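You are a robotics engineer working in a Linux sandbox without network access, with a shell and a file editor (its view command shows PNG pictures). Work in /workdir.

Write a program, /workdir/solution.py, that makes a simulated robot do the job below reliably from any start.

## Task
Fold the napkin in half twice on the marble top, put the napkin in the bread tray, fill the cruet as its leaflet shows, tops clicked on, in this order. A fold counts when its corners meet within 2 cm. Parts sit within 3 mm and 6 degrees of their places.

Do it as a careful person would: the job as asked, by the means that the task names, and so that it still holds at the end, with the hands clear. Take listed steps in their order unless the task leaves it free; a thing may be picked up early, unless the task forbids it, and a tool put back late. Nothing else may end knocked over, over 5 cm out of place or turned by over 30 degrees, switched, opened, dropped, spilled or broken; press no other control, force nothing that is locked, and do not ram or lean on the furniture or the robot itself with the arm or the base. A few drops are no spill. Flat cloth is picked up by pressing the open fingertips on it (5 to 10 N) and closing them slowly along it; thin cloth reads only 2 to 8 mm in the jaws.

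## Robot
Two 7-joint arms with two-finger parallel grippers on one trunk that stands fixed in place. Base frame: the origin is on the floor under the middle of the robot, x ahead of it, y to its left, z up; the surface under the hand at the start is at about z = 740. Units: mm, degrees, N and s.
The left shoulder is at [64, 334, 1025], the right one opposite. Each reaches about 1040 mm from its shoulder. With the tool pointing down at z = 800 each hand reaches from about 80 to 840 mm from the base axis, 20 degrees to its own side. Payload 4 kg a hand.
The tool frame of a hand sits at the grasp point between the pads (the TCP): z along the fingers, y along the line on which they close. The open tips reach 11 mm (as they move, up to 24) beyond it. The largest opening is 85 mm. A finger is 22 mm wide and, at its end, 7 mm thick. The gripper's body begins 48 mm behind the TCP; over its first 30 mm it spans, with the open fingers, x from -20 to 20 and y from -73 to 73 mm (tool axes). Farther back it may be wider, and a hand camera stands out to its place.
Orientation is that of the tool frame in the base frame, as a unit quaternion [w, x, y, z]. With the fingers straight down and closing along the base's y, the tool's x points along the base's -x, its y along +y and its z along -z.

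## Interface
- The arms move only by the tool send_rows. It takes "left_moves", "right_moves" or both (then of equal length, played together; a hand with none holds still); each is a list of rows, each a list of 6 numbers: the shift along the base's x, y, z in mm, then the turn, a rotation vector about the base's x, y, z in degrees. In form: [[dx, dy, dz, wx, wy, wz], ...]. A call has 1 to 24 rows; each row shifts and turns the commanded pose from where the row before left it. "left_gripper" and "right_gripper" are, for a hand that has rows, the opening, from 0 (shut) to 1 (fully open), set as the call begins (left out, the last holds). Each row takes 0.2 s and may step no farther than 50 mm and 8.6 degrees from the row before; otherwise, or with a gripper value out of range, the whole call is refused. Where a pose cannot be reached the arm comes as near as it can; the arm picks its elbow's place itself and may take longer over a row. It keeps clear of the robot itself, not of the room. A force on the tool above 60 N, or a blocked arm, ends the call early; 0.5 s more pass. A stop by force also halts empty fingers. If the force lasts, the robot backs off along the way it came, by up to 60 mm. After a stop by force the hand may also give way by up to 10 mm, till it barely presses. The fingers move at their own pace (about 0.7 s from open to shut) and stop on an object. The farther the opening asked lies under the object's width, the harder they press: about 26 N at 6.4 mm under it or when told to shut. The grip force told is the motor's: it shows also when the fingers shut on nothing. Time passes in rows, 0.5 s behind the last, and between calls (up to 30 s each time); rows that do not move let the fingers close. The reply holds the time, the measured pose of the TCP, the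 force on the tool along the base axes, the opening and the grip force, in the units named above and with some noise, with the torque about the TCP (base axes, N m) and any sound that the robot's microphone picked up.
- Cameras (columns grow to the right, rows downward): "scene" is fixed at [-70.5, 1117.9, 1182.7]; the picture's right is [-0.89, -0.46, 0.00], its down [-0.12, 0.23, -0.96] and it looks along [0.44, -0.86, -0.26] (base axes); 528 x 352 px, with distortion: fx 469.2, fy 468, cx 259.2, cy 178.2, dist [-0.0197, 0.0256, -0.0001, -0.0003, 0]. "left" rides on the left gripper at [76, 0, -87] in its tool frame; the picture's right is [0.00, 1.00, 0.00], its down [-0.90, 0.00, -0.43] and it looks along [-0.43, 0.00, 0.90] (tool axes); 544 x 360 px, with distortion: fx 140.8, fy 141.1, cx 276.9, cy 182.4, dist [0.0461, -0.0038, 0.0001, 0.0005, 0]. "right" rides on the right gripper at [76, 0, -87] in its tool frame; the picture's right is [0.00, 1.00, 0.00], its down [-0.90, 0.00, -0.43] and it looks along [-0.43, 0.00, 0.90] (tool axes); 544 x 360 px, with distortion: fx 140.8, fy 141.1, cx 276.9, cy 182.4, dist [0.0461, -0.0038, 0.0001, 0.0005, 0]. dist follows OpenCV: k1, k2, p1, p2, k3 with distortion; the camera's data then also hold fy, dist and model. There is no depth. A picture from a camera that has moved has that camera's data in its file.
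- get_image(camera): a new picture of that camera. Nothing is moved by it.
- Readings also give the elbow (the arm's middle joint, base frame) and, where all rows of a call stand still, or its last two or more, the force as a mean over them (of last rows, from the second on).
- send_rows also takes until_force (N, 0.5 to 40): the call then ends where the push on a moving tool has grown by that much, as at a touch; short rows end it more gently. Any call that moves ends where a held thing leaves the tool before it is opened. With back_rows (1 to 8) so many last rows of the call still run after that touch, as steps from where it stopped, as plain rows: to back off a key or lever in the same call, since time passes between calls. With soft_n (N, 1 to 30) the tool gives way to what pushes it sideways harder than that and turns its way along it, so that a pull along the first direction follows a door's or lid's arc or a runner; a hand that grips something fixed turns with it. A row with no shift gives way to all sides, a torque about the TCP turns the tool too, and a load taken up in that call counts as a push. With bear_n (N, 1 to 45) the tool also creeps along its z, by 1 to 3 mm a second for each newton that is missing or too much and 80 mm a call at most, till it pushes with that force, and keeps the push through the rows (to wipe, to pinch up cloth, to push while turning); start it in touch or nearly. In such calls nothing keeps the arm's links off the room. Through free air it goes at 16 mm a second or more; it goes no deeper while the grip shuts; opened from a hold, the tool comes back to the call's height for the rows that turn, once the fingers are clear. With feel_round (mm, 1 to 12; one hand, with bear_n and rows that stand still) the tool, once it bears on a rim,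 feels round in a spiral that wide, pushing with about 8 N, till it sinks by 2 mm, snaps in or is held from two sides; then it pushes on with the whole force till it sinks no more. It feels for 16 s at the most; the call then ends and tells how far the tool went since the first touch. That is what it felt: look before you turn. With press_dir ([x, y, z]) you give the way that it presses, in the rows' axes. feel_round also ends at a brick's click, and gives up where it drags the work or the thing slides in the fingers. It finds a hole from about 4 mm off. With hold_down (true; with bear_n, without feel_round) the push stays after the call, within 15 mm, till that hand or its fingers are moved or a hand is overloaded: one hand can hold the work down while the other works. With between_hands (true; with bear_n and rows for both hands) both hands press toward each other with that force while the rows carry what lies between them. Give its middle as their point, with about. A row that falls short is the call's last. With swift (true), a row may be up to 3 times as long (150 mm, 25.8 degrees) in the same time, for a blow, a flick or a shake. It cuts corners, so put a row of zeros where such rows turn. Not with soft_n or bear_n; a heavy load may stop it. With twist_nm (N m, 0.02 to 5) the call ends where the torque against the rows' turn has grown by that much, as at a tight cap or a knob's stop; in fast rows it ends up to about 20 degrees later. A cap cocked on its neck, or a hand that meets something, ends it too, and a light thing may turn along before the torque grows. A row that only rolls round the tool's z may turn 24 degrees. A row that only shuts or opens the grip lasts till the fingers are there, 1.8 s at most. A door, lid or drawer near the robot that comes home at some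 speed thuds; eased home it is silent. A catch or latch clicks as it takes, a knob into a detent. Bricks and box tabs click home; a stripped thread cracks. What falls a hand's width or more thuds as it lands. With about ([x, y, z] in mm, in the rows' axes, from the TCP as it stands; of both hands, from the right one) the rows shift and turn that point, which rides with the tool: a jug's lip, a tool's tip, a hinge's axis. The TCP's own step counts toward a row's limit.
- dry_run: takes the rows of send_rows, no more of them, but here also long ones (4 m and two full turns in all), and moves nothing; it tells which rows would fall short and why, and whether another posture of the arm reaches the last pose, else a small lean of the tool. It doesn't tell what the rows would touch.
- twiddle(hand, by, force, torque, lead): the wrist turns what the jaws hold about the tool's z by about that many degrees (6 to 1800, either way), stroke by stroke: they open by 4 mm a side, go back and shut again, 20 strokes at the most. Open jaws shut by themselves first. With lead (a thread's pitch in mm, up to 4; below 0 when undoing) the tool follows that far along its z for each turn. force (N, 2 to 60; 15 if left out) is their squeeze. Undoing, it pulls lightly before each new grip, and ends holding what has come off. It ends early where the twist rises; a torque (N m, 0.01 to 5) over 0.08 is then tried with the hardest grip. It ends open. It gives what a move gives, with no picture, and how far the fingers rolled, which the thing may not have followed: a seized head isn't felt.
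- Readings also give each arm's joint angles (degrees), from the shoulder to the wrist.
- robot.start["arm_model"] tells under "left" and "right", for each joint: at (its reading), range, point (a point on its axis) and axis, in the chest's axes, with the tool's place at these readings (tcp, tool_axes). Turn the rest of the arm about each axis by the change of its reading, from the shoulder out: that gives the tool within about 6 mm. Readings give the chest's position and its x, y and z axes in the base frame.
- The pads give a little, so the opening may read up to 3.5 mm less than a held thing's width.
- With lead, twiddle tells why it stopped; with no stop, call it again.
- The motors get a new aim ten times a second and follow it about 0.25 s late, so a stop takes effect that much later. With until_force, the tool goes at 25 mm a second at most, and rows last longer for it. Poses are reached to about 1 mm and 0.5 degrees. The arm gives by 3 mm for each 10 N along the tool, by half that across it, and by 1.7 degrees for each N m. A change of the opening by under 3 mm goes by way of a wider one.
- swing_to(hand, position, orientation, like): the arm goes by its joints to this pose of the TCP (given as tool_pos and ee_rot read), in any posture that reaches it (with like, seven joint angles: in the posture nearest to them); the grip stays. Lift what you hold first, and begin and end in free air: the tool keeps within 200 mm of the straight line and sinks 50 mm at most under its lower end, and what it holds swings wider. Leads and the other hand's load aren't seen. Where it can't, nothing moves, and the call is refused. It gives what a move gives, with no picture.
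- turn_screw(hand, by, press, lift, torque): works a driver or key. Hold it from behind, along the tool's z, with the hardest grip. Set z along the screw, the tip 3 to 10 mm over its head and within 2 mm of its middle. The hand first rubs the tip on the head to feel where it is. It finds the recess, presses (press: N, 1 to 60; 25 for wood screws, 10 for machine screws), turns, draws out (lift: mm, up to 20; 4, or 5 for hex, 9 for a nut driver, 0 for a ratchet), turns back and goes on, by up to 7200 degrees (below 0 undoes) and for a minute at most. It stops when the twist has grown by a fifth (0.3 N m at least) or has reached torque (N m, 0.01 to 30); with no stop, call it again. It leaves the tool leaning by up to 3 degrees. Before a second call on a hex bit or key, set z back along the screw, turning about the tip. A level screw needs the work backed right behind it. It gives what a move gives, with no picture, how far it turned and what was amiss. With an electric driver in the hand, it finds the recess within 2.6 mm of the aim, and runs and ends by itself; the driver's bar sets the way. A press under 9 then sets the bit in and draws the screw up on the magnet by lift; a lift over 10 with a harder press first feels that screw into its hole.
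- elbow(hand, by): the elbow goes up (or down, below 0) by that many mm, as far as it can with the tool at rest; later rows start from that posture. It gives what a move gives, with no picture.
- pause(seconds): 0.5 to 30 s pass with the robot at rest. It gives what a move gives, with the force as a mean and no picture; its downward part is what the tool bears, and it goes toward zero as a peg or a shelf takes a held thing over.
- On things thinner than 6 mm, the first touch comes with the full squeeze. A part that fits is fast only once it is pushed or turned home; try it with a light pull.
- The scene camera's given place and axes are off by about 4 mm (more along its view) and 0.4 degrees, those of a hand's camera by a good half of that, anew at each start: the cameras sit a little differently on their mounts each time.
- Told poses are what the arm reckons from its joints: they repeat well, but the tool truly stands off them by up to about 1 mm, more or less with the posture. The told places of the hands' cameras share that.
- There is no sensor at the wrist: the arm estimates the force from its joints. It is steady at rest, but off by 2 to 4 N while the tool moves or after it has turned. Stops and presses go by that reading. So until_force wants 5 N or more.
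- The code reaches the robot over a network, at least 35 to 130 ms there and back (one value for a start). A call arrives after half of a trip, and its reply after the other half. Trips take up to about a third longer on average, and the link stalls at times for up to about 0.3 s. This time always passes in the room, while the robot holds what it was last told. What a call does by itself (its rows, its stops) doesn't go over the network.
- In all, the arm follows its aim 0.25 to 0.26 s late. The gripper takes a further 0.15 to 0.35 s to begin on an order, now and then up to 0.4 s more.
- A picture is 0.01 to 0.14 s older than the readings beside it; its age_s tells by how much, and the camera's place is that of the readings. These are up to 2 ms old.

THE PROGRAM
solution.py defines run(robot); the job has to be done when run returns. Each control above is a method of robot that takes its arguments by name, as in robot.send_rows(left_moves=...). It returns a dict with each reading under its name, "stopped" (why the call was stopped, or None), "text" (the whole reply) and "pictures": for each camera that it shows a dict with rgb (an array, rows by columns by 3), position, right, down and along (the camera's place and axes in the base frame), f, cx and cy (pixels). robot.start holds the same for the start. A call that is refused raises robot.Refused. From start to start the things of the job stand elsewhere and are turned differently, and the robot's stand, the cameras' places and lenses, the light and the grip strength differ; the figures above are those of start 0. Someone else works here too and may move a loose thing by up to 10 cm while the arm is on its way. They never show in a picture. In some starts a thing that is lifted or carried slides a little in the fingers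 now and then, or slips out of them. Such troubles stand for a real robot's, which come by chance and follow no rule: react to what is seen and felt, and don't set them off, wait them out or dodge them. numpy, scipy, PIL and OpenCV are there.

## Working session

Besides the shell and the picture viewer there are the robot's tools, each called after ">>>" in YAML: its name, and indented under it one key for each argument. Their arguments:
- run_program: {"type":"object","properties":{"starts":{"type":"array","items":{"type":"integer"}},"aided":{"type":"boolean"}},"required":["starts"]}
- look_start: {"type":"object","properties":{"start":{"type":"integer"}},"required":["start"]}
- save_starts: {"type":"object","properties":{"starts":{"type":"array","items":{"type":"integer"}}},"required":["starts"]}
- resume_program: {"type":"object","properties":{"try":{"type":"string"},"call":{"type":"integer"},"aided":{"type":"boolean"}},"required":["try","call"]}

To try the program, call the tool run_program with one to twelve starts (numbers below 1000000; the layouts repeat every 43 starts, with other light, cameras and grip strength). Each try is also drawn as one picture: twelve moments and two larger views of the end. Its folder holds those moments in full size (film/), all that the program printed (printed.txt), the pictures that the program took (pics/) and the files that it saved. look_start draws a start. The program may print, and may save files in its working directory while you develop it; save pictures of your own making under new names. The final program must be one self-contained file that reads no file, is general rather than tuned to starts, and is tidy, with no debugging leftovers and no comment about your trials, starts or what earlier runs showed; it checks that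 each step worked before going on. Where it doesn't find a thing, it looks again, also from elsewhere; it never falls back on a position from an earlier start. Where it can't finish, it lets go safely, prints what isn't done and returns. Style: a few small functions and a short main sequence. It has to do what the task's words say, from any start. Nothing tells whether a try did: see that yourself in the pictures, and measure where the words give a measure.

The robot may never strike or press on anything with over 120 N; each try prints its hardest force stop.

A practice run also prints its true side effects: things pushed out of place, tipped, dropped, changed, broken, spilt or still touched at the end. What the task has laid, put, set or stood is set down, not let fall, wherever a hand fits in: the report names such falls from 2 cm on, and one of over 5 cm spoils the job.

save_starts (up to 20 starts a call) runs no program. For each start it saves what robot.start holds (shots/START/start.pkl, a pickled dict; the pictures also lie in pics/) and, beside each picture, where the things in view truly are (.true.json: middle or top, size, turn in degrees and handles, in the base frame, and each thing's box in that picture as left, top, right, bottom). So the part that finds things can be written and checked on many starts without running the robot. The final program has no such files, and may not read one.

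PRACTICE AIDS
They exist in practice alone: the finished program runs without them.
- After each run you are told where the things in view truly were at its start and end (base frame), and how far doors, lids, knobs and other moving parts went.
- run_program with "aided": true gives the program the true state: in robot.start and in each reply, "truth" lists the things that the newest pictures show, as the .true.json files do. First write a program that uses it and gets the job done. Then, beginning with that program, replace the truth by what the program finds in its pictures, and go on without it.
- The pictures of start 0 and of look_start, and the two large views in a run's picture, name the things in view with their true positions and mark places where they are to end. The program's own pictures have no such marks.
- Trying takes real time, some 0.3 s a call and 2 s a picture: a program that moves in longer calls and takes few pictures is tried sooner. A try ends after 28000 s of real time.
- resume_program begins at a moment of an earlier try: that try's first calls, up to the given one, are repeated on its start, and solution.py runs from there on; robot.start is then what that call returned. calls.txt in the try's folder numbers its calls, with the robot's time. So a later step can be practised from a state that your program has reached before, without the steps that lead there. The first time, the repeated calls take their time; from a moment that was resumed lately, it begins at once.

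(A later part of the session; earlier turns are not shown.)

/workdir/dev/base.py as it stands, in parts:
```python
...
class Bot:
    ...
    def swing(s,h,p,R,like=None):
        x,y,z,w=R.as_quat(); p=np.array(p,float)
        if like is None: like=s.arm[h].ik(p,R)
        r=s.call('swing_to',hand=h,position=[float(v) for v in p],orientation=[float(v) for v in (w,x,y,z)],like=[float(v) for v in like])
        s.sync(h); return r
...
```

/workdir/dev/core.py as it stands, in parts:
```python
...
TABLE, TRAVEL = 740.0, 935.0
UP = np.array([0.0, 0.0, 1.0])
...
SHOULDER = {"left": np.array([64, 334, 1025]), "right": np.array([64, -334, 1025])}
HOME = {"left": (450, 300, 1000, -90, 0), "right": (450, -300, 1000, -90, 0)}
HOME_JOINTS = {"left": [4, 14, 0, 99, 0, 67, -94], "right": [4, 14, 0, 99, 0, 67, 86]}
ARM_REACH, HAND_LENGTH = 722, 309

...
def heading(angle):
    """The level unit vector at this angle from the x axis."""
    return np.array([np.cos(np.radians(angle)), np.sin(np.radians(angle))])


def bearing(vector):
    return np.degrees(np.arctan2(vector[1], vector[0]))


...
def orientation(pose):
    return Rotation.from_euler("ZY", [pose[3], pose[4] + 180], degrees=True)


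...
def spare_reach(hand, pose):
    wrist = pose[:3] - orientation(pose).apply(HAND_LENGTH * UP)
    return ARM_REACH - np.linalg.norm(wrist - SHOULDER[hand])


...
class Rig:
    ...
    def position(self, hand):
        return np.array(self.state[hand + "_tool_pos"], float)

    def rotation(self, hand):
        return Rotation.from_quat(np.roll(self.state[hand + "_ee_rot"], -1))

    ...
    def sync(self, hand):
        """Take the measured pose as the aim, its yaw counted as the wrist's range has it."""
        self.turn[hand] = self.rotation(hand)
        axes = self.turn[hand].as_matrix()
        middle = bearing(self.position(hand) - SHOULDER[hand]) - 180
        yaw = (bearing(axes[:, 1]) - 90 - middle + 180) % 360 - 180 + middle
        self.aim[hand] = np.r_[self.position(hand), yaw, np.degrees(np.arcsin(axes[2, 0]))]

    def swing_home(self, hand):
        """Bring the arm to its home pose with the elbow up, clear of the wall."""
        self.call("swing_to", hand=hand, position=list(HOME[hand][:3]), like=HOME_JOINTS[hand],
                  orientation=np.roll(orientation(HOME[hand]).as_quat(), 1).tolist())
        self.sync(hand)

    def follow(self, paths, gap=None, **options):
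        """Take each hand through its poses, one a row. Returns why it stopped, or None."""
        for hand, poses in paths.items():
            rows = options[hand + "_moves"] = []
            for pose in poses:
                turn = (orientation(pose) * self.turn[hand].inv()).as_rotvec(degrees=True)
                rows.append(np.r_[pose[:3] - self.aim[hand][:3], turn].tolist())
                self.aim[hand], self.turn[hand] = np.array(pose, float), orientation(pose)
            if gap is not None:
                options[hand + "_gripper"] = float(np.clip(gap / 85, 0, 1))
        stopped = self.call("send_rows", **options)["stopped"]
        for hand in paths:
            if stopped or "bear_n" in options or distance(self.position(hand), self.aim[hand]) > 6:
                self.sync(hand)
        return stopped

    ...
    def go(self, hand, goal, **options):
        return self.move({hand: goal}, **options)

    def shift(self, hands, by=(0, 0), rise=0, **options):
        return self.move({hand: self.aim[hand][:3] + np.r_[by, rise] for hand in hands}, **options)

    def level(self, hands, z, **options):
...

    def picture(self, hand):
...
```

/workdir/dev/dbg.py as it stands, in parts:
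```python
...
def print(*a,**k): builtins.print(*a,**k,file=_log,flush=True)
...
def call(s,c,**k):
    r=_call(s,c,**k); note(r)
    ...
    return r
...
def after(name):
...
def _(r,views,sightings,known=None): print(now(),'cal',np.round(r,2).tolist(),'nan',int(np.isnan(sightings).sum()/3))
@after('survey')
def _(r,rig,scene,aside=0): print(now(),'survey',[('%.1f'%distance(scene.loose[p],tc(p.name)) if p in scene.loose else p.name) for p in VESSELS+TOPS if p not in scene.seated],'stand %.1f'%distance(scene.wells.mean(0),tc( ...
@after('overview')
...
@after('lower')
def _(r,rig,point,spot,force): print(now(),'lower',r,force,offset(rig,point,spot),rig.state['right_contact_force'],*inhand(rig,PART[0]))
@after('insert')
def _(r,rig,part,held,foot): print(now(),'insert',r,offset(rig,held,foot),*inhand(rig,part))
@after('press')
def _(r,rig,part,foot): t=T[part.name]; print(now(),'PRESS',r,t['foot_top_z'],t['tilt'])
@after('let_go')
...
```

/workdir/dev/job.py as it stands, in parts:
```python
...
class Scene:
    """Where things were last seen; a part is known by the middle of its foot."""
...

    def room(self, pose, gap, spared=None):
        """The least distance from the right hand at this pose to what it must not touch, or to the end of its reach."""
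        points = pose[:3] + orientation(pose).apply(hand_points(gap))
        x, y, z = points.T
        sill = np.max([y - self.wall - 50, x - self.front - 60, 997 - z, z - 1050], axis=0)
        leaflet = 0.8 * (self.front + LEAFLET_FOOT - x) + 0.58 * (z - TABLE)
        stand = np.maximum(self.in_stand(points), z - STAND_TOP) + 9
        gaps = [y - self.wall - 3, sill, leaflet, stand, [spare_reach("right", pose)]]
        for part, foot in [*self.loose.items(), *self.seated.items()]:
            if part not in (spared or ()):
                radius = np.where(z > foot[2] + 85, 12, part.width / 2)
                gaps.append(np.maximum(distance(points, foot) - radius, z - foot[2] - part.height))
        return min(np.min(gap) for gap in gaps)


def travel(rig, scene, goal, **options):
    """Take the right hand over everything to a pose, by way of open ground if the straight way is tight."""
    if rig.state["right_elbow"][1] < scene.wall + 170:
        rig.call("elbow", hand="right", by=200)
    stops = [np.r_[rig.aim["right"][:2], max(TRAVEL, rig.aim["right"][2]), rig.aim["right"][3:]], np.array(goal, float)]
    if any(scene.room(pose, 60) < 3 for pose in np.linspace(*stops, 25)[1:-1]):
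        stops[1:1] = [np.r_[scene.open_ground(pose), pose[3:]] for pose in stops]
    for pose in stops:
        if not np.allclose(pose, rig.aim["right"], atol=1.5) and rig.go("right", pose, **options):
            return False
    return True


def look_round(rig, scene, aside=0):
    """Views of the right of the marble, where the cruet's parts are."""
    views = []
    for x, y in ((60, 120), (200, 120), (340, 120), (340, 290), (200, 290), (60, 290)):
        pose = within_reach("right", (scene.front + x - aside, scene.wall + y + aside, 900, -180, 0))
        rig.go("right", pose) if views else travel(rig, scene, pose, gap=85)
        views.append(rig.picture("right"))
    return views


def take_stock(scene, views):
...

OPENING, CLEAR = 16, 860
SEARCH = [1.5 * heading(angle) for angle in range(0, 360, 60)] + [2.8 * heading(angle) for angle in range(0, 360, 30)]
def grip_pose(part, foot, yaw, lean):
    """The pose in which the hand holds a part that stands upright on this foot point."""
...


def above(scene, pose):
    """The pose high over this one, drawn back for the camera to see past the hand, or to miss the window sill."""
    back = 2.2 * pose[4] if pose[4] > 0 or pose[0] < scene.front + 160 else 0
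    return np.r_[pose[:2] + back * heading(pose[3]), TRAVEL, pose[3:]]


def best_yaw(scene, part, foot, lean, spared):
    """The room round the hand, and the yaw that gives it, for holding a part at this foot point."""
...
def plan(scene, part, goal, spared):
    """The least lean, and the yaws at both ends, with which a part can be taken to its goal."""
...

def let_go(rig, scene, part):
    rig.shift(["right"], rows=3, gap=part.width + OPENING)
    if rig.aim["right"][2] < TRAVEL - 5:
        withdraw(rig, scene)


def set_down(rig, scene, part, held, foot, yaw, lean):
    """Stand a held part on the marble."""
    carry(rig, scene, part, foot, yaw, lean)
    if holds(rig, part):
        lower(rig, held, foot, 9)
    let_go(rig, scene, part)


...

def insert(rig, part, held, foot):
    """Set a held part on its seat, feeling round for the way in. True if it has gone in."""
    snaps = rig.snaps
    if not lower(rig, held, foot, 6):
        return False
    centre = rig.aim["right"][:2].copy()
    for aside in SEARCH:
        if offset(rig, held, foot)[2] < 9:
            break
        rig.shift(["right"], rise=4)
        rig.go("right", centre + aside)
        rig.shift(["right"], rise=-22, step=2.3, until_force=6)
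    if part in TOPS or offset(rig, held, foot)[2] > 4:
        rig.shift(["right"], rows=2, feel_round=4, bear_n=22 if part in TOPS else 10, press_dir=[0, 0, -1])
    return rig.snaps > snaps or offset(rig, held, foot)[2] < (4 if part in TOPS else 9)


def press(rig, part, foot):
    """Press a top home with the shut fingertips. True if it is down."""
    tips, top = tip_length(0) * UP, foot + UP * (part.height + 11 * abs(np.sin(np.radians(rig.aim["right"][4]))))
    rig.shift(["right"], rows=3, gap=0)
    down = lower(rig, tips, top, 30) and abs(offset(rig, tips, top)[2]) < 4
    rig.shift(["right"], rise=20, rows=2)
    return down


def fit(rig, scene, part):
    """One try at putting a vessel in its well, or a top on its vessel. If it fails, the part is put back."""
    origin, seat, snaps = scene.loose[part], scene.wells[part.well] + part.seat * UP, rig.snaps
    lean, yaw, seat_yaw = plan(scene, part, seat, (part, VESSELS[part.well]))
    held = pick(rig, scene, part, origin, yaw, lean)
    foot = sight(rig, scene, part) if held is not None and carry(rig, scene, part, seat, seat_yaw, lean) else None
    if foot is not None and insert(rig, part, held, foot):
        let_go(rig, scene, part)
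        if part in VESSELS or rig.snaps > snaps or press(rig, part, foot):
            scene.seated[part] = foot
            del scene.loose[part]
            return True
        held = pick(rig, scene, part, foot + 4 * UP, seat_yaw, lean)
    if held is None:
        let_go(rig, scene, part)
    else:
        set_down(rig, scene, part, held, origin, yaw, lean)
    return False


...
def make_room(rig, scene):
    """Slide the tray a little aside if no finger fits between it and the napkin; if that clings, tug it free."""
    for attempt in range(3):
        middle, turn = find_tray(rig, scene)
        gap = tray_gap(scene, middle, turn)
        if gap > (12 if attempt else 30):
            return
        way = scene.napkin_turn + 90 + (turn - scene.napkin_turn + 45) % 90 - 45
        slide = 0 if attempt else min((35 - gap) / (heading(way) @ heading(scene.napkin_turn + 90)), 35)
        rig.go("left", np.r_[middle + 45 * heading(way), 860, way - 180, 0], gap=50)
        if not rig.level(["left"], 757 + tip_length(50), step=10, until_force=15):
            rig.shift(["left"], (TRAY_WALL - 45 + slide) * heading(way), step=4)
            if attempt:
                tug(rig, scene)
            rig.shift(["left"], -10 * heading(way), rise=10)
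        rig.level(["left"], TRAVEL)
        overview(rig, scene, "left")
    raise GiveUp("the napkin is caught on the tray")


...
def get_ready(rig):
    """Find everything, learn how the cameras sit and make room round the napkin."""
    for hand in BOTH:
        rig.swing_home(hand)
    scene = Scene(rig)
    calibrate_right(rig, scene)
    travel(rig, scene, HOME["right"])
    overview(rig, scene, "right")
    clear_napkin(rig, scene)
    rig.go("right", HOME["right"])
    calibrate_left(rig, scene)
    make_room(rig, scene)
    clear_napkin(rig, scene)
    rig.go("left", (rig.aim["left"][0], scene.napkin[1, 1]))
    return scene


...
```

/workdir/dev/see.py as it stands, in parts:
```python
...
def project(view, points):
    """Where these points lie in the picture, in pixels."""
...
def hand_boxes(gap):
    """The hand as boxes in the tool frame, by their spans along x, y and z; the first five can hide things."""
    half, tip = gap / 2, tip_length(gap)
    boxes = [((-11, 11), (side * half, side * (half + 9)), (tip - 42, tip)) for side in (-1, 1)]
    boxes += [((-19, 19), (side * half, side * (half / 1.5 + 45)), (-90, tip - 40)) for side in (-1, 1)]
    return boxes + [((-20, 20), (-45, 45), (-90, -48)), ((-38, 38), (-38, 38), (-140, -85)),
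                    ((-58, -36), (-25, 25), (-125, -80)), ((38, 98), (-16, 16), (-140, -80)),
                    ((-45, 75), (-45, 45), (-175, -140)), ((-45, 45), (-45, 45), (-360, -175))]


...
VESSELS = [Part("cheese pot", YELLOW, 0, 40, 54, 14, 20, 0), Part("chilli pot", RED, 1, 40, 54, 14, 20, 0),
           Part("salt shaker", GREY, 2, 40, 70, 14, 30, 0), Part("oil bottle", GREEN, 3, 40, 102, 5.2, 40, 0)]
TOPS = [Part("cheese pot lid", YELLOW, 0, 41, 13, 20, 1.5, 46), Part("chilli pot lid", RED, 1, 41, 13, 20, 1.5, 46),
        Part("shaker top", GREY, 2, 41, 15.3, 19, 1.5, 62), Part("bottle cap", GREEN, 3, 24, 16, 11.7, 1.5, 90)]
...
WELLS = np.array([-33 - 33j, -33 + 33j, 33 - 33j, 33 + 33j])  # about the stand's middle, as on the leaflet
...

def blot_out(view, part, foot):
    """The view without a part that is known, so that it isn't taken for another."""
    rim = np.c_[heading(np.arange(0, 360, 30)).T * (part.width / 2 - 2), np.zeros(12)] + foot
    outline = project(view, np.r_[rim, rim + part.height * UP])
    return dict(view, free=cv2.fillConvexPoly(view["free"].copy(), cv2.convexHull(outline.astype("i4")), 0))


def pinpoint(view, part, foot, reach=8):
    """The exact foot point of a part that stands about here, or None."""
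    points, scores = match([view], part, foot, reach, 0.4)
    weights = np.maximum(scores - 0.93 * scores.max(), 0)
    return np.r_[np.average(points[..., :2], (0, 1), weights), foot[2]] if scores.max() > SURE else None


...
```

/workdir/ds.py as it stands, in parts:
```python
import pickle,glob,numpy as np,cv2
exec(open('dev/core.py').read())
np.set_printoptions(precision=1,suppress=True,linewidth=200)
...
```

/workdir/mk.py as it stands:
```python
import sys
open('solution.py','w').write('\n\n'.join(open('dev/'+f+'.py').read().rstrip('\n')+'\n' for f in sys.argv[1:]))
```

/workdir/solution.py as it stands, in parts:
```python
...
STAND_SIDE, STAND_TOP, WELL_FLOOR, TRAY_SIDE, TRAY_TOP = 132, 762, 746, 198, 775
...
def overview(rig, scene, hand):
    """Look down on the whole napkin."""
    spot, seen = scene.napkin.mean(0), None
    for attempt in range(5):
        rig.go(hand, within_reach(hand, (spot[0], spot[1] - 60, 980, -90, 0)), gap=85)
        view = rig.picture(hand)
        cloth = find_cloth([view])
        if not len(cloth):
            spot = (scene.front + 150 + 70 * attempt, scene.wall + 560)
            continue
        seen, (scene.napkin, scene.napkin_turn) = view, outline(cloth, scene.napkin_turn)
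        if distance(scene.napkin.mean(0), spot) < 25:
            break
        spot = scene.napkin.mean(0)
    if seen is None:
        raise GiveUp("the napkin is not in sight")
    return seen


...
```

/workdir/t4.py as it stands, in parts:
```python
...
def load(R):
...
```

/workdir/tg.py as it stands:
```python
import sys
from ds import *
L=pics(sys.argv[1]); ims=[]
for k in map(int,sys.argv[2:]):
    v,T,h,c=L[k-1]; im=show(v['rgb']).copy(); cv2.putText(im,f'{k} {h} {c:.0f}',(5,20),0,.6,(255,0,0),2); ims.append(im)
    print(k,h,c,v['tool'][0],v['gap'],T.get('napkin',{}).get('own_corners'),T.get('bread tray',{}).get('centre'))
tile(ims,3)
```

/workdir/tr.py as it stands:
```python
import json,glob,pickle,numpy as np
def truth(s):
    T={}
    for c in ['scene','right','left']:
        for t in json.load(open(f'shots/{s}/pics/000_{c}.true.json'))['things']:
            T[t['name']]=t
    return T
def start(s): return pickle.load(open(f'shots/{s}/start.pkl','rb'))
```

View /workdir/v/a.png

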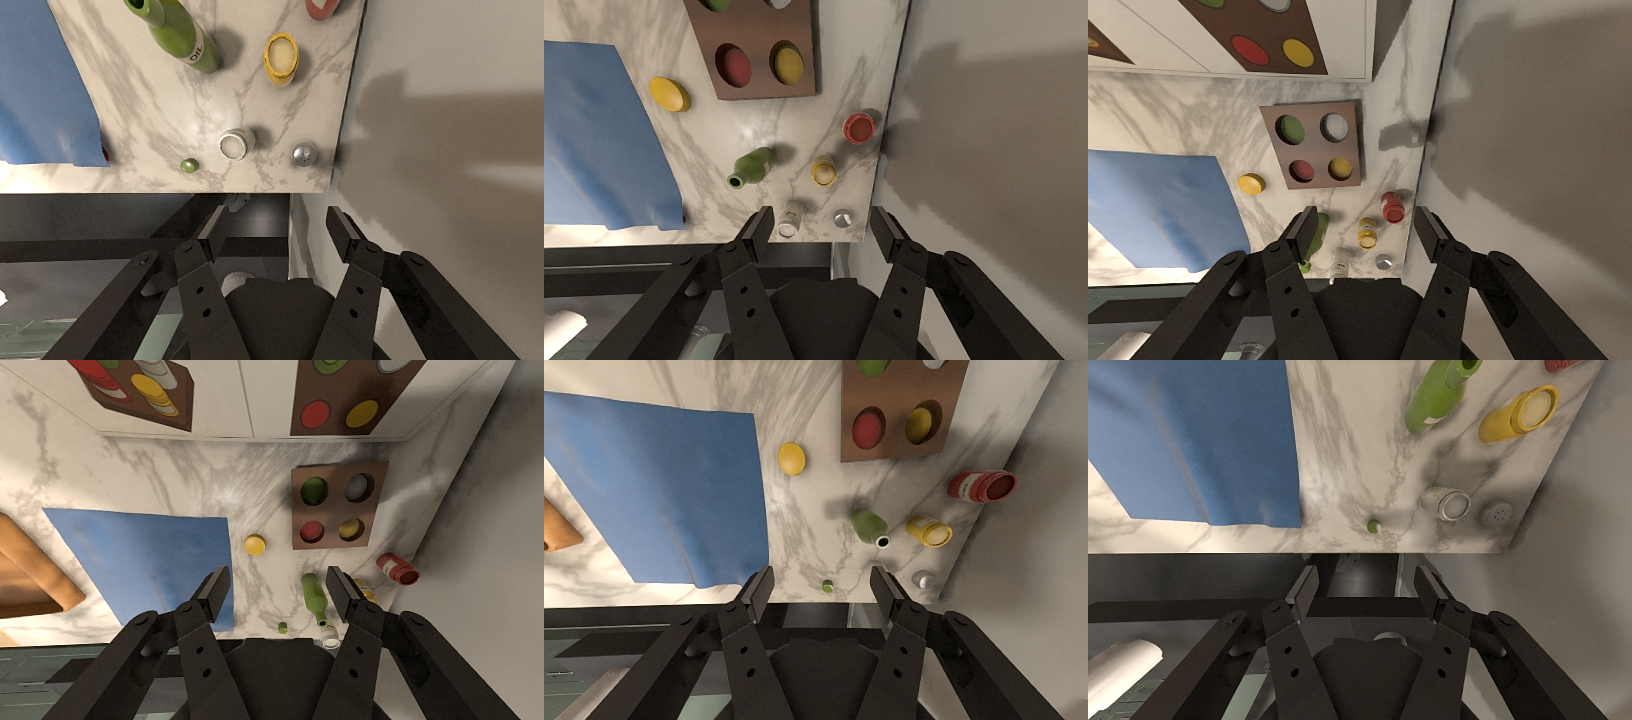

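```bash
cd /workdir && python3 - <<'EOF'
def edit(f,pairs):
    s=open(f).read()
    for a,b in pairs:
        assert s.count(a)==1,(a,s.count(a)); s=s.replace(a,b)
    open(f,'w').write(s)
edit('dev/core.py',[('ARM_REACH, HAND_LENGTH = 722, 309','ARM_FOLDED, ARM_REACH, HAND_LENGTH = 242, 722, 309'),
('''    wrist = pose[:3] - orientation(pose).apply(HAND_LENGTH * UP)
    return ARM_REACH - np.linalg.norm(wrist - SHOULDER[hand])
''','''    """How far the wrist stays from the outer or the inner end of its reach."""
    span = np.linalg.norm(pose[:3] - orientation(pose).apply(HAND_LENGTH * UP) - SHOULDER[hand])
    return min(ARM_REACH - span, span - ARM_FOLDED)
''')])
edit('dev/see.py',[('((-58, -36), (-25, 25), (-125, -80))','((-64, -36), (-29, 29), (-130, -80))')])
EOF
cat > t6.py <<'EOF'
from tr import *; from ds import *
import sys
from multiprocessing import Pool
use('see','job'); cv2.setNumThreads(1)
for a in sys.argv[1:]: exec(open(a).read() if a.endswith('.py') else a)
def scene_of(s):
    T=truth(s); sc=Scene.__new__(Scene); sc.front=T['marble top']['top'][0]-350; sc.wall=T['marble top']['top'][1]-485
    st=T['cruet stand']; W=WELLS*complex(*heading(st['yaw']+90))+complex(*st['centre'][:2]); sc.wells=np.c_[W.real,W.imag,[746]*4]
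    sc.loose={p:np.r_[T[p.name]['centre'][:2],740.] for p in VESSELS+TOPS}; sc.seated={}
    return sc
def one(s):
    sc=scene_of(s); out=''
    for p in VESSELS+TOPS:
        seat=sc.wells[p.well]+p.seat*UP; sp=(p,VESSELS[p.well])
        lean,y,gy=plan(sc,p,seat,sp); r=best_yaw(sc,p,sc.loose[p],lean,sp)[0]; r2=best_yaw(sc,p,seat,lean,sp)[0]
        if min(r,r2)<4 or abs(lean)>20: out+=' | %s(%d,%d) L%d y%d %.0f/%.0f'%(p.name.split()[0]+p.name[-3:],sc.loose[p][0]-sc.front,sc.loose[p][1]-sc.wall,lean,y,r,r2)
        sc.seated[p]=seat; del sc.loose[p]
    return '%d%s\n'%(s,out) if out else ''
if __name__=='__main__':
    print(''.join(Pool(2).map(one,range(43))))
EOF
python3 - <<'EOF'
from tr import *; from ds import *
use('see')
T=truth(8); st=T['cruet stand']; print(st['yaw'],WELLS*complex(*heading(st['yaw']+90))+complex(*st['centre'][:2]))
EOF
time python3 t6.py
```

```text
-96.0 [703.7-377.4j 710.6-311.7j 769.4-384.3j 776.3-318.6j]
1 | chillipot(54,53) L-28 y-81 5/11 | saltker(134,44) L-22 y-89 16/19
5 | chillilid(89,39) L-28 y-113 6/15
8 | chillipot(65,46) L-28 y-123 4/8
10 | chillilid(53,55) L-28 y-102 10/12
11 | chillilid(75,52) L-22 y-130 4/8
13 | oiltle(70,73) L-22 y-107 12/13
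19 | cheesepot(62,74) L-22 y-148 4/16 | chillipot(261,35) L-22 y-92 7/6
23 | chillipot(73,69) L-22 y-133 11/10
25 | bottlecap(45,58) L-28 y-105 10/26
27 | cheesepot(81,48) L-22 y-110 2/16
35 | saltker(70,96) L-22 y-134 20/11
38 | cheeselid(43,44) L-28 y-118 1/15
42 | bottlecap(152,45) L-22 y-92 17/23

real	1m3.004s
user	1m56.862s
sys	0m0.095s
```

```bash
cd /workdir && cat > t7.py <<'EOF'
from t6 import *
import t6
def variant(knee,back,ztop):
    def best_yaw(scene, part, foot, lean, spared):
        middle, gap, choices = bearing(foot - SHOULDER["right"]) - 180, part.width + OPENING, []
        for yaw in range(int(middle) - 135, -44, 5):
            pose = grip_pose(part, foot, yaw, lean)
            if scene.room(pose,gap,spared)<-2: choices.append((-9,-9,yaw)); continue
            b=back(pose)
            way = [pose, *np.linspace(np.r_[pose[:2], knee, yaw, lean], np.r_[pose[:2]+b,ztop,yaw,lean], 6),np.r_[pose[:2]+b,935,yaw,lean]]
            room = min(scene.room(step, gap, spared) for step in way)
            choices.append((min(room, 20) - abs(yaw + 150) / 80, room, yaw))
        return max(choices)[1:]
    return best_yaw
cur=lambda p:2.2*p[4]*heading(p[3])
VAR={'cur':(860,cur,935),'diag60':(860,lambda p:np.array([42,42]),935),'k845':(845,lambda p:np.array([42,42]),935),'k845flat':(845,lambda p:np.array([42,42]),880),'k830':(830,lambda p:np.array([42,42]),900),'k830cur':(830,cur,900)}
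def two(a):
    s,n=a; sc=scene_of(s); p=[q for q in VESSELS+TOPS if q.name==n][0]
    for q in VESSELS+TOPS:
        if q==p: break
        sc.seated[q]=sc.wells[q.well]+q.seat*UP; del sc.loose[q]
    out='%d %s'%a
    for k,v in VAR.items(): out+='\n   %9s '%k+' '.join('%d:%3.0f(%d)'%(l,*variant(*v)(sc,p,sc.loose[p],l,(p,))) for l in (-8,-15,-22,-28,-34))
    return out
print('\n'.join(Pool(2).map(two,[(19,'cheese pot'),(27,'cheese pot'),(38,'cheese pot lid'),(8,'chilli pot'),(11,'chilli pot lid'),(1,'chilli pot')])))
EOF
time python3 t7.py
```

```text
19 cheese pot
         cur -8: -9(-48) -15: -2(-133) -22:  4(-148) -28: 12(-63) -34: 18(-58)
      diag60 -8: -6(-128) -15: -2(-133) -22:  4(-148) -28: 12(-63) -34: 18(-58)
        k845 -8: -4(-143) -15:  3(-148) -22:  7(-153) -28: 17(-63) -34: 21(-53)
    k845flat -8:  2(-133) -15:  5(-148) -22:  7(-153) -28: 17(-63) -34: 21(-53)
        k830 -8:  2(-133) -15: 10(-148) -22: 13(-63) -28: 20(-53) -34: 21(-53)
     k830cur -8: -5(-128) -15:  3(-143) -22: 13(-63) -28: 21(-53) -34: 21(-53)
27 cheese pot
         cur -8: -9(-45) -15: -5(-120) -22:  2(-110) -28: -1(-100) -34: -9(-45)
      diag60 -8: -9(-45) -15: -5(-120) -22:  2(-110) -28: -1(-100) -34: -9(-45)
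        k845 -8: -9(-45) -15: -1(-90) -22:  2(-105) -28: -1(-65) -34: -9(-45)
    k845flat -8: -9(-45) -15:  3(-100) -22:  2(-105) -28: -1(-65) -34: -9(-45)
        k830 -8: -9(-45) -15:  3(-95) -22:  2(-105) -28: -1(-65) -34: -9(-45)
     k830cur -8: -9(-45) -15: -1(-115) -22:  2(-105) -28: -1(-65) -34: -9(-45)
38 cheese pot lid
         cur -8: -9(-48) -15: -9(-48) -22: -8(-108) -28:  1(-118) -34: 10(-103)
      diag60 -8: -9(-48) -15: -9(-48) -22: -8(-113) -28:  1(-118) -34: 10(-93)
        k845 -8: -9(-48) -15: -9(-48) -22: -3(-93) -28:  6(-103) -34: 14(-103)
    k845flat -8: -9(-48) -15: -5(-98) -22:  0(-123) -28:  7(-118) -34: 17(-103)
        k830 -8: -9(-48) -15: -5(-98) -22:  4(-108) -28: 12(-93) -34: 20(-98)
     k830cur -8: -9(-48) -15: -9(-48) -22:  4(-113) -28: 16(-88) -34: 21(-103)
8 chilli pot
         cur -8: -9(-48) -15: -9(-48) -22: -2(-113) -28:  4(-123) -34: 13(-113)
      diag60 -8: -9(-48) -15: -9(-48) -22: -2(-113) -28:  4(-123) -34: 12(-118)
        k845 -8: -9(-48) -15: -8(-108) -22:  4(-118) -28:  8(-118) -34: 16(-113)
    k845flat -8: -9(-48) -15: -2(-108) -22:  6(-113) -28:  8(-118) -34: 17(-113)
        k830 -8: -9(-48) -15: -2(-108) -22:  8(-113) -28: 17(-113) -34: 20(-108)
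     k830cur -8: -9(-48) -15: -6(-108) -22:  8(-118) -28: 17(-113) -34: 20(-108)
11 chilli pot lid
         cur -8: -9(-45) -15: -5(-130) -22:  4(-130) -28: 11(-125) -34: 18(-120)
      diag60 -8: -9(-45) -15: -5(-130) -22:  4(-130) -28: 11(-125) -34: 18(-120)
        k845 -8: -9(-45) -15:  1(-130) -22:  7(-125) -28: 15(-120) -34: 22(-115)
    k845flat -8: -9(-45) -15:  3(-110) -22:  7(-125) -28: 15(-120) -34: 22(-115)
        k830 -8: -9(-45) -15:  4(-110) -22: 13(-120) -28: 21(-115) -34: 22(-115)
     k830cur -8: -9(-45) -15:  2(-125) -22: 12(-120) -28: 21(-115) -34: 22(-115)
1 chilli pot
         cur -8: -9(-46) -15: -9(-46) -22: -2(-91) -28:  5(-81) -34: 12(-76)
      diag60 -8: -9(-46) -15: -9(-46) -22: -2(-91) -28:  4(-81) -34: 12(-76)
        k845 -8: -9(-46) -15: -8(-131) -22:  0(-91) -28:  6(-76) -34: 14(-76)
    k845flat -8: -9(-46) -15: -1(-131) -22:  2(-81) -28:  7(-76) -34: 17(-71)
        k830 -8: -9(-46) -15: -1(-131) -22:  4(-76) -28: 12(-71) -34: 20(-66)
     k830cur -8: -9(-46) -15: -4(-91) -22:  6(-76) -28: 15(-71) -34: 23(-66)
real	0m4.564s
user	0m8.112s
sys	0m0.090s
```

```bash
cd /workdir && cat > t8.py <<'EOF'
import pickle,numpy as np
from scipy.spatial.transform import Rotation as R
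from scipy.optimize import least_squares
np.set_printoptions(precision=0,suppress=True,linewidth=200)
M=pickle.load(open('shots/0/start.pkl','rb'))['arm_model']['right']
J=M['joints'] if 'joints' in M else M
print([j['range'] for j in J])
def fk(q):
    p=np.array(M['tcp'],float); A=np.array(M['tool_axes'],float)
    for j,a in list(zip(J,q))[::-1]:
        r=R.from_rotvec(np.array(j['axis'])*(a-j['at']),degrees=True); p=j['point']+r.apply(p-j['point']); A=r.apply(A)
    return p+[0,0,1025],A
for q in ([83,-4,77,130,5,50,-8],[57,-2,49,131,2,50,-9],[100,8,141,135,-7,51,137],[112,12,154,126,-5,65,136],[142,11,136,136,-9,51,0],[21,15,64,128,-19,46,56],[130,-19,144,118,15,46,3],[140,-29,135,98,23,61,15]):
    q=np.array(q,float); p,A=fk(q); b=np.degrees(np.arctan2(p[1]+334,p[0]-64)); like=np.array([b,abs(q[1]),0,q[3],0,q[5],q[6]])
    g=least_squares(lambda x:np.r_[fk(x)[0]-p,300*(fk(x)[1]-A).ravel(),.02*(x-like)],like).x
    D=np.array([fk(q+(g-q)*t)[0]-p for t in np.linspace(0,1,11)]); tilt=max(np.degrees(np.arccos(-fk(q+(g-q)*t)[1][2,2])) for t in np.linspace(0,1,11))
    print(q,p,g,D[np.argmax(np.linalg.norm(D,axis=1))],'%.0f'%tilt)
EOF
python3 t8.py; for d in runs/034_*; do echo $d $(grep ' r ' $d/trace.txt | sed 's/.*J \[ *//' | awk '{if($1>m)m=$1} END{print m}'); done
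```

```text
runs/034_start10 42
runs/034_start11 56
runs/034_start15 37
runs/034_start19 65
runs/034_start26 175
runs/034_start7 160
runs/034_start8 37
runs/034_start9 41Traceback (most recent call last):
  File "/workdir/t8.py", line 7, in <module>
    print([j['range'] for j in J])
           ~^^^^^^^^^
TypeError: string indices must be integers, not 'str'
```

```bash
cd /workdir && python3 -c "
import pickle
M=pickle.load(open('shots/0/start.pkl','rb'))['arm_model']['right']; print(M)"
```

```text
{'at': [118.28, -34.63, 80.88, 92.54, 34.21, 92.98, 142.73], 'range': [[-175.0, 175.0], [-126.0, 126.0], [-175.0, 175.0], [2.0, 145.0], [-175.0, 175.0], [-117.0, 117.0], [-175.0, 175.0]], 'point': [[60.0, -330.0, -128.4], [64.7, -327.5, 0.0], [127.0, -429.7, 173.1], [180.3, -530.9, 349.8], [342.7, -400.9, 364.5], [426.8, -336.7, 370.2], [426.9, -336.5, 202.7]], 'axis': [[0.0, 0.0, 1.0], [-0.8806, -0.4738, 0.0], [-0.2693, 0.5004, -0.8228], [-0.5245, 0.6404, 0.5611], [-0.795, -0.6042, -0.0535], [-0.6051, 0.7962, -0.0004], [-0.0015, -0.0006, 1.0]], 'slides': [False, False, False, False, False, False, False], 'tcp': [427.1, -336.4, 60.7], 'tool_axes': [[-1.0, 0.0006, -0.0015], [0.0006, 1.0, 0.0006], [0.0015, 0.0006, -1.0]]}
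```

```bash
cd /workdir && sed -i "s/^J=M.*/J=[{k:np.array(M[k][i]) for k in ('at','range','point','axis')} for i in range(7)]/; /^print(\[j/d" t8.py && python3 t8.py
```

```text
[ 83.  -4.  77. 130.   5.  50.  -8.] [ 313. -308.  938.] [  5.   1.   1. 128.  -0.  50.  -3.] [ 3. -3.  5.] 2
[ 57.  -2.  49. 131.   2.  50.  -9.] [ 301. -297.  936.] [  8.  -0.   1. 130.   0.  50.  -7.] [ 1. -1.  1.] 1
[100.   8. 141. 135.  -7.  51. 137.] [ 246. -435.  935.] [-31.  -4.  -0. 134.  -0.  50. 122.] [ -4.   1. -20.] 6
[112.  12. 154. 126.  -5.  65. 136.] [ 246. -438.  993.] [-32.  -9.  -2. 125.   0.  64. 121.] [ -2.  -1. -36.] 10
[142.  11. 136. 136.  -9.  51.   0.] [ 259. -263.  935.] [ 18.  -5.  -2. 135.   1.  49. -20.] [ -8.  -4. -25.] 7
[ 21.  15.  64. 128. -19.  46.  56.] [ 309. -484.  904.] [-29.   9.   4. 127.  -1.  43.  33.] [-7.  2. -9.] 2
[130. -19. 144. 118.  15.  46.   3.] [ 399. -436.  903.] [-20.  17.  -3. 117.   1.  45.  15.] [ 23. -17. 106.] 18
[140. -29. 135.  98.  23.  61.  15.] [ 505. -381.  943.] [-10.  24.  -4.  97.   2.  58.  32.] [ -2.  -5. 190.] 26/workdir/t8.py:15: RuntimeWarning: invalid value encountered in arccos
  D=np.array([fk(q+(g-q)*t)[0]-p for t in np.linspace(0,1,11)]); tilt=max(np.degrees(np.arccos(-fk(q+(g-q)*t)[1][2,2])) for t in np.linspace(0,1,11))
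```

```bash
cd /workdir && cat > ed.py <<'EOF'
def edit(f,pairs):
    f='dev/'+f+'.py'; s=open(f).read()
    for a,b in pairs:
        if isinstance(a,tuple):
            i=s.index(a[0]); j=s.index(a[1],i); s=s[:i]+b+s[j:]
        else:
            assert s.count(a)==1,(a,s.count(a)); s=s.replace(a,b)
    open(f,'w').write(s)
EOF
python3 - <<'EOF'
from ed import *
edit('core',[(('    def swing_home','    def follow'),'''    def swing(self, hand, pose, joints):
        """Bring the arm to a pose by its joints, in the posture nearest to these."""
        self.call("swing_to", hand=hand, position=list(pose[:3]), like=list(joints),
                  orientation=np.roll(orientation(pose).as_quat(), 1).tolist())
        self.sync(hand)

    def unwind(self, hand):
        """Turn the shoulder back if it has crept round, as that takes the elbow to the wall. The tool stays."""
        joints = np.array(self.state[hand + "_joint angles"])
        if abs(joints[0]) > 55:
            joints[[0, 2, 4]] = bearing(self.aim[hand][:3] - SHOULDER[hand]), 0, 0
            self.swing(hand, self.aim[hand], joints)

''')])
edit('job',[
('rig.swing_home(hand)','rig.swing(hand, HOME[hand], HOME_JOINTS[hand])'),
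('''    if rig.state["right_elbow"][1] < scene.wall + 170:
        rig.call("elbow", hand="right", by=200)
''',''),
('''rig.go("right", pose, **options):
            return False
''','''rig.go("right", pose, **options):
            return False
        rig.unwind("right")
'''),
('''        views.append(rig.picture("right"))
    return views
''','''        views.append(rig.picture("right"))
        rig.unwind("right")
    return views
'''),
('''    def room(self, pose, gap, spared=None):
        """The least distance from the right hand at this pose to what it must not touch, or to the end of its reach."""
''','''    def room(self, pose, gap, spared=(), load=np.zeros((0, 3))):
        """The least distance from the right hand and its load to what they must not touch, or to the end of reach."""
'''),
('''        for part, foot in [*self.loose.items(), *self.seated.items()]:
            if part not in (spared or ()):
''','''        points = np.r_[points, load]
        z = points[:, 2]
        for part, foot in [*self.loose.items(), *self.seated.items()]:
            if part not in spared:
'''),
('OPENING, CLEAR = 16, 860','OPENING = 16'),
(('def above(','def let_go'),'''def look_pose(part, foot, yaw, lean):
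    """The pose for a close look, with the fingertips just over the part."""
    return grip_pose(part, foot + (part.height - part.grip + 12) * UP, yaw, lean)


def way_up(scene, pose):
    """The two poses by which the hand leaves this one: straight up, and then on to the height of travel.

    A leaning hand is drawn back on the way, for the camera to see past it, or to miss the window sill.
    """
    by_sill = pose[4] < 0 and pose[0] < scene.front + 160
    knee, back = (830, 3 * pose[4]) if by_sill else (860, 2.2 * max(pose[4], 0))
    return np.r_[pose[:2], max(pose[2], knee), pose[3:]], np.r_[pose[:2] + back * heading(pose[3]), TRAVEL, pose[3:]]


def best_yaw(scene, part, foot, lean, spared):
    """The room round the hand, and the yaw that gives it, for holding a part at this foot point."""
    middle, gap, choices = bearing(foot - SHOULDER["right"]) - 180, part.width + OPENING, []
    for yaw in range(int(middle) - 135, -44, 5):
        pose = grip_pose(part, foot, yaw, lean)
        way = [pose, look_pose(part, foot, yaw, lean), *np.linspace(*way_up(scene, pose), 5)]
        room = min(scene.room(step, gap, spared, rim(part, foot + step[:3] - pose[:3])) for step in way)
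        choices.append((min(room, 20) - abs(yaw + 150) / 80, room, yaw))
    return max(choices)[1:]


def plan(scene, part, goal, spared):
    """The least lean, and the yaws at both ends, with which a part can be taken to its goal."""
    choices = []
    for lean in (0, -8, 8, -15, 15, -22, 22, -28, 28):
        (room, yaw), (goal_room, goal_yaw) = (best_yaw(scene, part, foot, lean, spared)
                                              for foot in (scene.loose[part], goal))
        choices.append((min(room, goal_room), lean, yaw, goal_yaw))
        if choices[-1][0] > 5:
            break
    return max(choices)[1:]


def descend(rig, scene, pose):
    """Bring the right hand over a pose and down to it. False if it touches anything."""
    knee = way_up(scene, pose)[0]
    knee[2] = max(pose[2], min(rig.aim["right"][2], knee[2]))
    return not (rig.go("right", knee, step=25) or rig.level(["right"], pose[2], step=5, until_force=12))


def withdraw(rig, scene):
    """Lift the right hand out from among the parts."""
    knee, top = way_up(scene, rig.aim["right"])
    if not rig.go("right", knee, step=20):
        rig.go("right", top, step=25)


def holds(rig, part):
    return abs(rig.gap("right") - part.width) < 5


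def pick(rig, scene, part, foot, yaw, lean):
    """Close in on a part, looking twice, and lift it. Returns its foot point in the tool frame, or None."""
    travel(rig, scene, way_up(scene, grip_pose(part, foot, yaw, lean))[1], gap=part.width + OPENING)
    for pose_for in (look_pose, grip_pose):
        foot = pinpoint(rig.picture("right"), part, foot)
        if foot is None or not descend(rig, scene, pose_for(part, foot, yaw, lean)):
            return None
    held = rig.rotation("right").inv().apply(foot - rig.position("right")) * [1, 0, 1]
    rig.shift(["right"], rows=4, gap=0)
    if not holds(rig, part):
        return None
    withdraw(rig, scene)
    return held


def carry(rig, scene, part, foot, yaw, lean):
    """Take a held part high over a foot point. False if it doesn't get there."""
    return travel(rig, scene, way_up(scene, grip_pose(part, foot, yaw, lean))[1]) and holds(rig, part)


def offset(rig, point, spot):
    """From a spot to a point that rides with the right tool."""
    return rig.position("right") + rig.rotation("right").apply(point) - spot


def lower(rig, scene, point, spot, force):
    """Lower a point that rides with the tool straight onto a spot, till it pushes. False if it is stopped far above."""
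    pose = rig.aim["right"]
    if not descend(rig, scene, np.r_[spot + 28 * UP - orientation(pose).apply(point), pose[3:]]):
        return False
    rig.shift(["right"], np.clip(-offset(rig, point, spot)[:2], -6, 6), rows=2)
    rig.shift(["right"], rise=-32 - 0.6 * force, step=2.3, until_force=force)
    return True


'''),
('''    if holds(rig, part):
        lower(rig, held, foot, 9)
''','''    if rig.gap("right") > 5:
        lower(rig, scene, held, foot, 9)
'''),
('def insert(rig, part,','def insert(rig, scene, part,'),('not lower(rig, held, foot, 6)','not lower(rig, scene, held, foot, 6)'),
('def press(rig, part,','def press(rig, scene, part,'),('lower(rig, tips,','lower(rig, scene, tips,'),
('and insert(rig, part,','and insert(rig, scene, part,'),('or press(rig, part,','or press(rig, scene, part,'),
('''            if attempt:
                tug''','''            if attempt or gap < 3:
                tug'''),
])
edit('see',[(('def blot_out','def pinpoint'),'''def rim(part, foot):
    """Points round the foot of a part."""
    return np.c_[heading(np.arange(0, 360, 30)).T * (part.width / 2 - 2), np.zeros(12)] + foot


def blot_out(view, part, foot):
    """The view without a part that is known, so that it isn't taken for another."""
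    outline = project(view, np.r_[rim(part, foot), rim(part, foot + part.height * UP)])
    return dict(view, free=cv2.fillConvexPoly(view["free"].copy(), cv2.convexHull(outline.astype("i4")), 0))


''')])
edit('dbg',[("def _(r,rig,point,spot,force)","def _(r,rig,scene,point,spot,force)"),("def _(r,rig,part,held,foot)","def _(r,rig,scene,part,held,foot)"),("def _(r,rig,part,foot)","def _(r,rig,scene,part,foot)"),
("@after('survey')\ndef _(r,rig,scene,aside=0)","@after('take_stock')\ndef _(r,scene,views)")])
EOF
grep -n "CLEAR\|above(\|rim\b" dev/job.py; time python3 t6.py; python3 tf.py | awk '{print}' | sed 's/right.*//' | awk '{for(i=1;i<=NF;i++) if(($i=="near"||$i=="far") && $(i+1)<8) {print; break}}'
```

```text
149:        room = min(scene.room(step, gap, spared, rim(part, foot + step[:3] - pose[:3])) for step in way)
507:    rim = middle + TRAY_SIDE / 2 * np.array([heading(turn + side) + share * heading(turn + side + 90)
509:    beside = rim[abs((rim - scene.napkin.mean(0)) @ heading(scene.napkin_turn)) < 160]
545:    """Draw the napkin by its closed corner over the rim, along a diagonal of the tray. Returns where the tray is."""
1 | chillipot(54,53) L-22 y-76 6/13 | saltker(134,44) L-22 y-89 16/19
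5 | chillilid(89,39) L-22 y-103 6/15
8 | chillipot(65,46) L-22 y-118 6/8
10 | chillilid(53,55) L-22 y-92 12/12
11 | chillilid(75,52) L-22 y-120 13/8
13 | oiltle(70,73) L-22 y-112 9/13
19 | cheesepot(62,74) L-22 y-58 15/16 | chillipot(261,35) L-22 y-92 7/6
25 | bottlecap(45,58) L-22 y-105 11/28
27 | cheesepot(81,48) L-22 y-105 2/16
35 | saltker(70,96) L-22 y-139 22/11 | shakertop(163,65) L22 y-226 11/12
37 | cheeselid(344,57) L-22 y-49 9/11
38 | cheeselid(43,44) L-28 y-88 16/15
42 | bottlecap(152,45) L-22 y-92 17/23

1 turn   3.0 [699  28] front 393 tray gap near    4 far    9 pinch   36 
7 turn   3.7 [507 -53] front 243 tray gap near   29 far   -2 pinch    6 
11 turn   8.8 [591  29] front 293 tray gap near   50 far   -3 pinch   14 
16 turn   4.8 [540  38] front 293 tray gap near   78 far   -3 pinch   12 
17 turn   6.1 [546  -9] front 243 tray gap near   -2 far   61 pinch  179 
18 turn   1.7 [507 -15] front 243 tray gap near    4 far   -4 pinch   70 
24 turn   4.4 [541  45] front 243 tray gap near   -6 far   22 pinch   34 
25 turn   6.0 [525  33] front 243 tray gap near    3 far    0 pinch  999 
39 turn   9.6 [550 -16] front 293 tray gap near  999 far   -1 pinch   10 
40 turn   0.2 [688  35] front 393 tray gap near    4 far   14 pinch  999 
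real	1m55.904s
user	3m33.652s
sys	0m0.084s
```

```bash
cd /workdir && for d in runs/034_* runs/032_* runs/033_*; do n=${d##*start}; echo $d L$((n%43)) $(grep -E "^gap| gap " $d/log.txt | sed 's/.*gap //' | awk '{printf "%d ",$1}'); done | awk 'NF>3'; python3 tg.py runs/034_start11 24 26 27 29 30 32 | cut -c1-250
```

```text
runs/034_start11 L11 -4 20
runs/034_start7 L7 1 31
runs/032_start103 L17 1 19
runs/032_start110 L24 -2 20
runs/032_start48 L5 13 21
runs/032_start60 L17 0 19
runs/032_start67 L24 -4 18
runs/032_start91 L5 13 20
runs/032_start98 L12 13 23
runs/033_start131 L2 23 26
runs/033_start141 L12 15 34
runs/033_start153 L24 -5 28
runs/033_start168 L39 3 30
runs/033_start174 L2 24 22
runs/033_start179 L7 1 28
runs/033_start184 L12 14 35
runs/033_start196 L24 -4 28
24 left 117.2 [590.7 -28.6 980.5] 85.1 [[420.0, 146.0, 741.0], [468.0, -133.0, 741.0], [762.0, -90.0, 741.0], [714.0, 194.0, 745.0]] [675.0, 303.0, 757.0]
26 left 123.1 [ 671.9  231.2 1000.9] 85.1 [[420.0, 146.0, 741.0], [468.0, -133.0, 741.0], [762.0, -90.0, 741.0], [714.0, 194.0, 745.0]] [675.0, 303.0, 757.0]
27 left 139.5 [591.6 -28.4 981.4] 85.1 [[426.0, 167.0, 741.0], [485.0, -122.0, 741.0], [768.0, -68.0, 741.0], [717.0, 226.0, 745.0]] [680.0, 336.0, 757.0]
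29 left 145.0 [ 678.3  265.9 1000.3] 85.1 [[426.0, 167.0, 741.0], [485.0, -122.0, 741.0], [768.0, -68.0, 741.0], [717.0, 226.0, 745.0]] [680.0, 336.0, 757.0]
30 left 150.7 [452.7 110.7 935.4] 85.1 [[426.0, 167.0, 741.0], [485.0, -122.0, 741.0], [768.0, -68.0, 741.0], [717.0, 226.0, 745.0]] [680.0, 336.0, 757.0]
32 left 173.3 [431.4 112.1 895.5] 2.1 [[402.0, 160.0, 868.0], [458.0, -123.0, 874.0], [682.0, -85.0, 741.0], [667.0, 207.0, 745.0]] [653.0, 322.0, 757.0]
```

View /workdir/v/a.png

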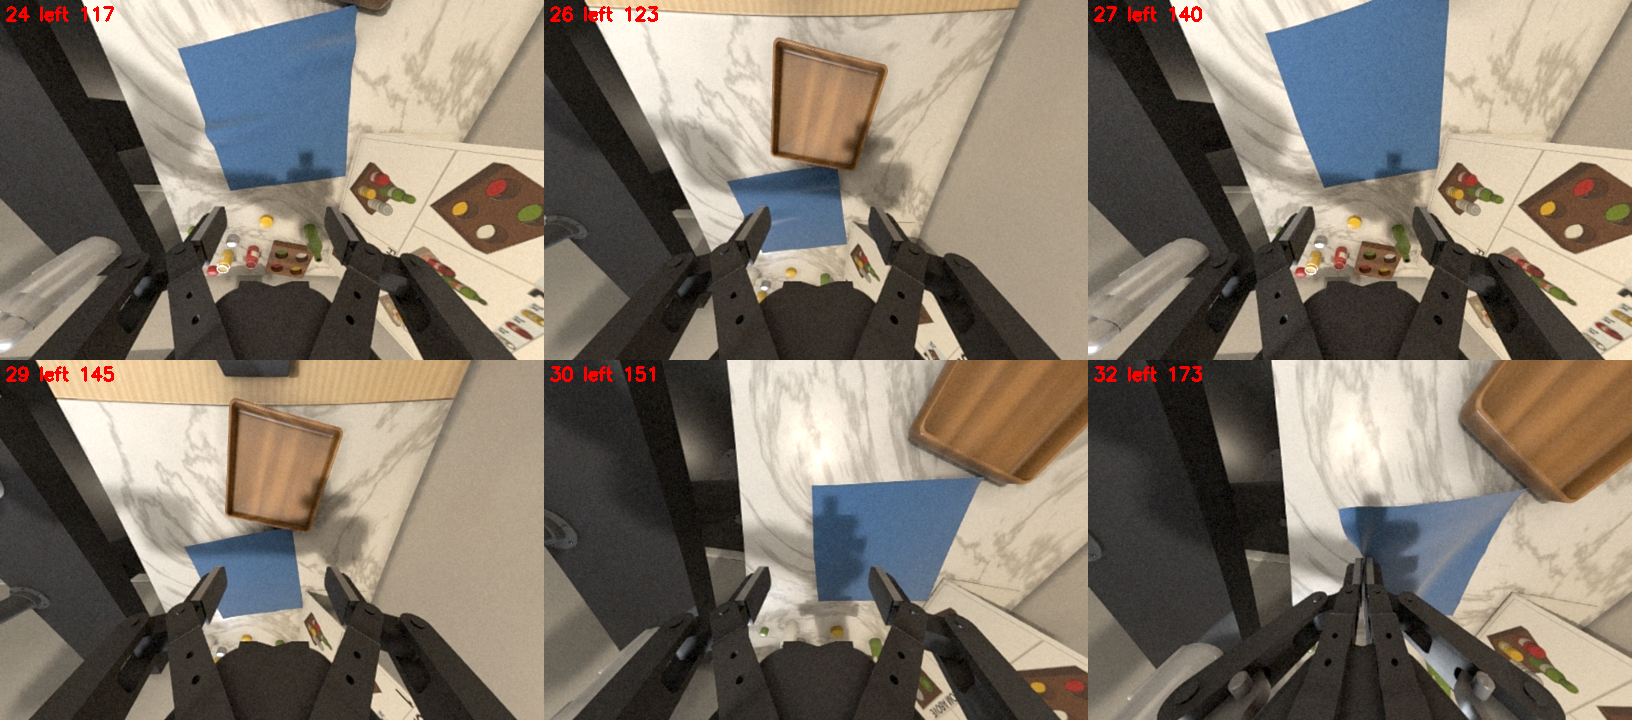

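```bash
cd /workdir && python3 - <<'EOF'
from ed import *
edit('job',[('if attempt or gap < 3:','if attempt:'),('(spot[0], spot[1] - 60, 980, -90, 0)','(spot[0], spot[1] - 25, 985, -90, 0)'),
(('    rim = middle + TRAY_SIDE','\n\ndef tug'),'''    wall = middle + TRAY_SIDE / 2 * np.array([heading(turn + side) + share * heading(turn + side + 90)
                                              for side in range(0, 360, 90) for share in np.linspace(-1, 1, 21)])
    beside = wall[abs((wall - scene.napkin.mean(0)) @ heading(scene.napkin_turn)) < 160]
    return np.min((beside - scene.napkin[0]) @ heading(scene.napkin_turn + 90), initial=100)
''')])
EOF
python3 mk.py core see job dbg && python3 -m py_compile solution.py
```

```text
(no output)
```

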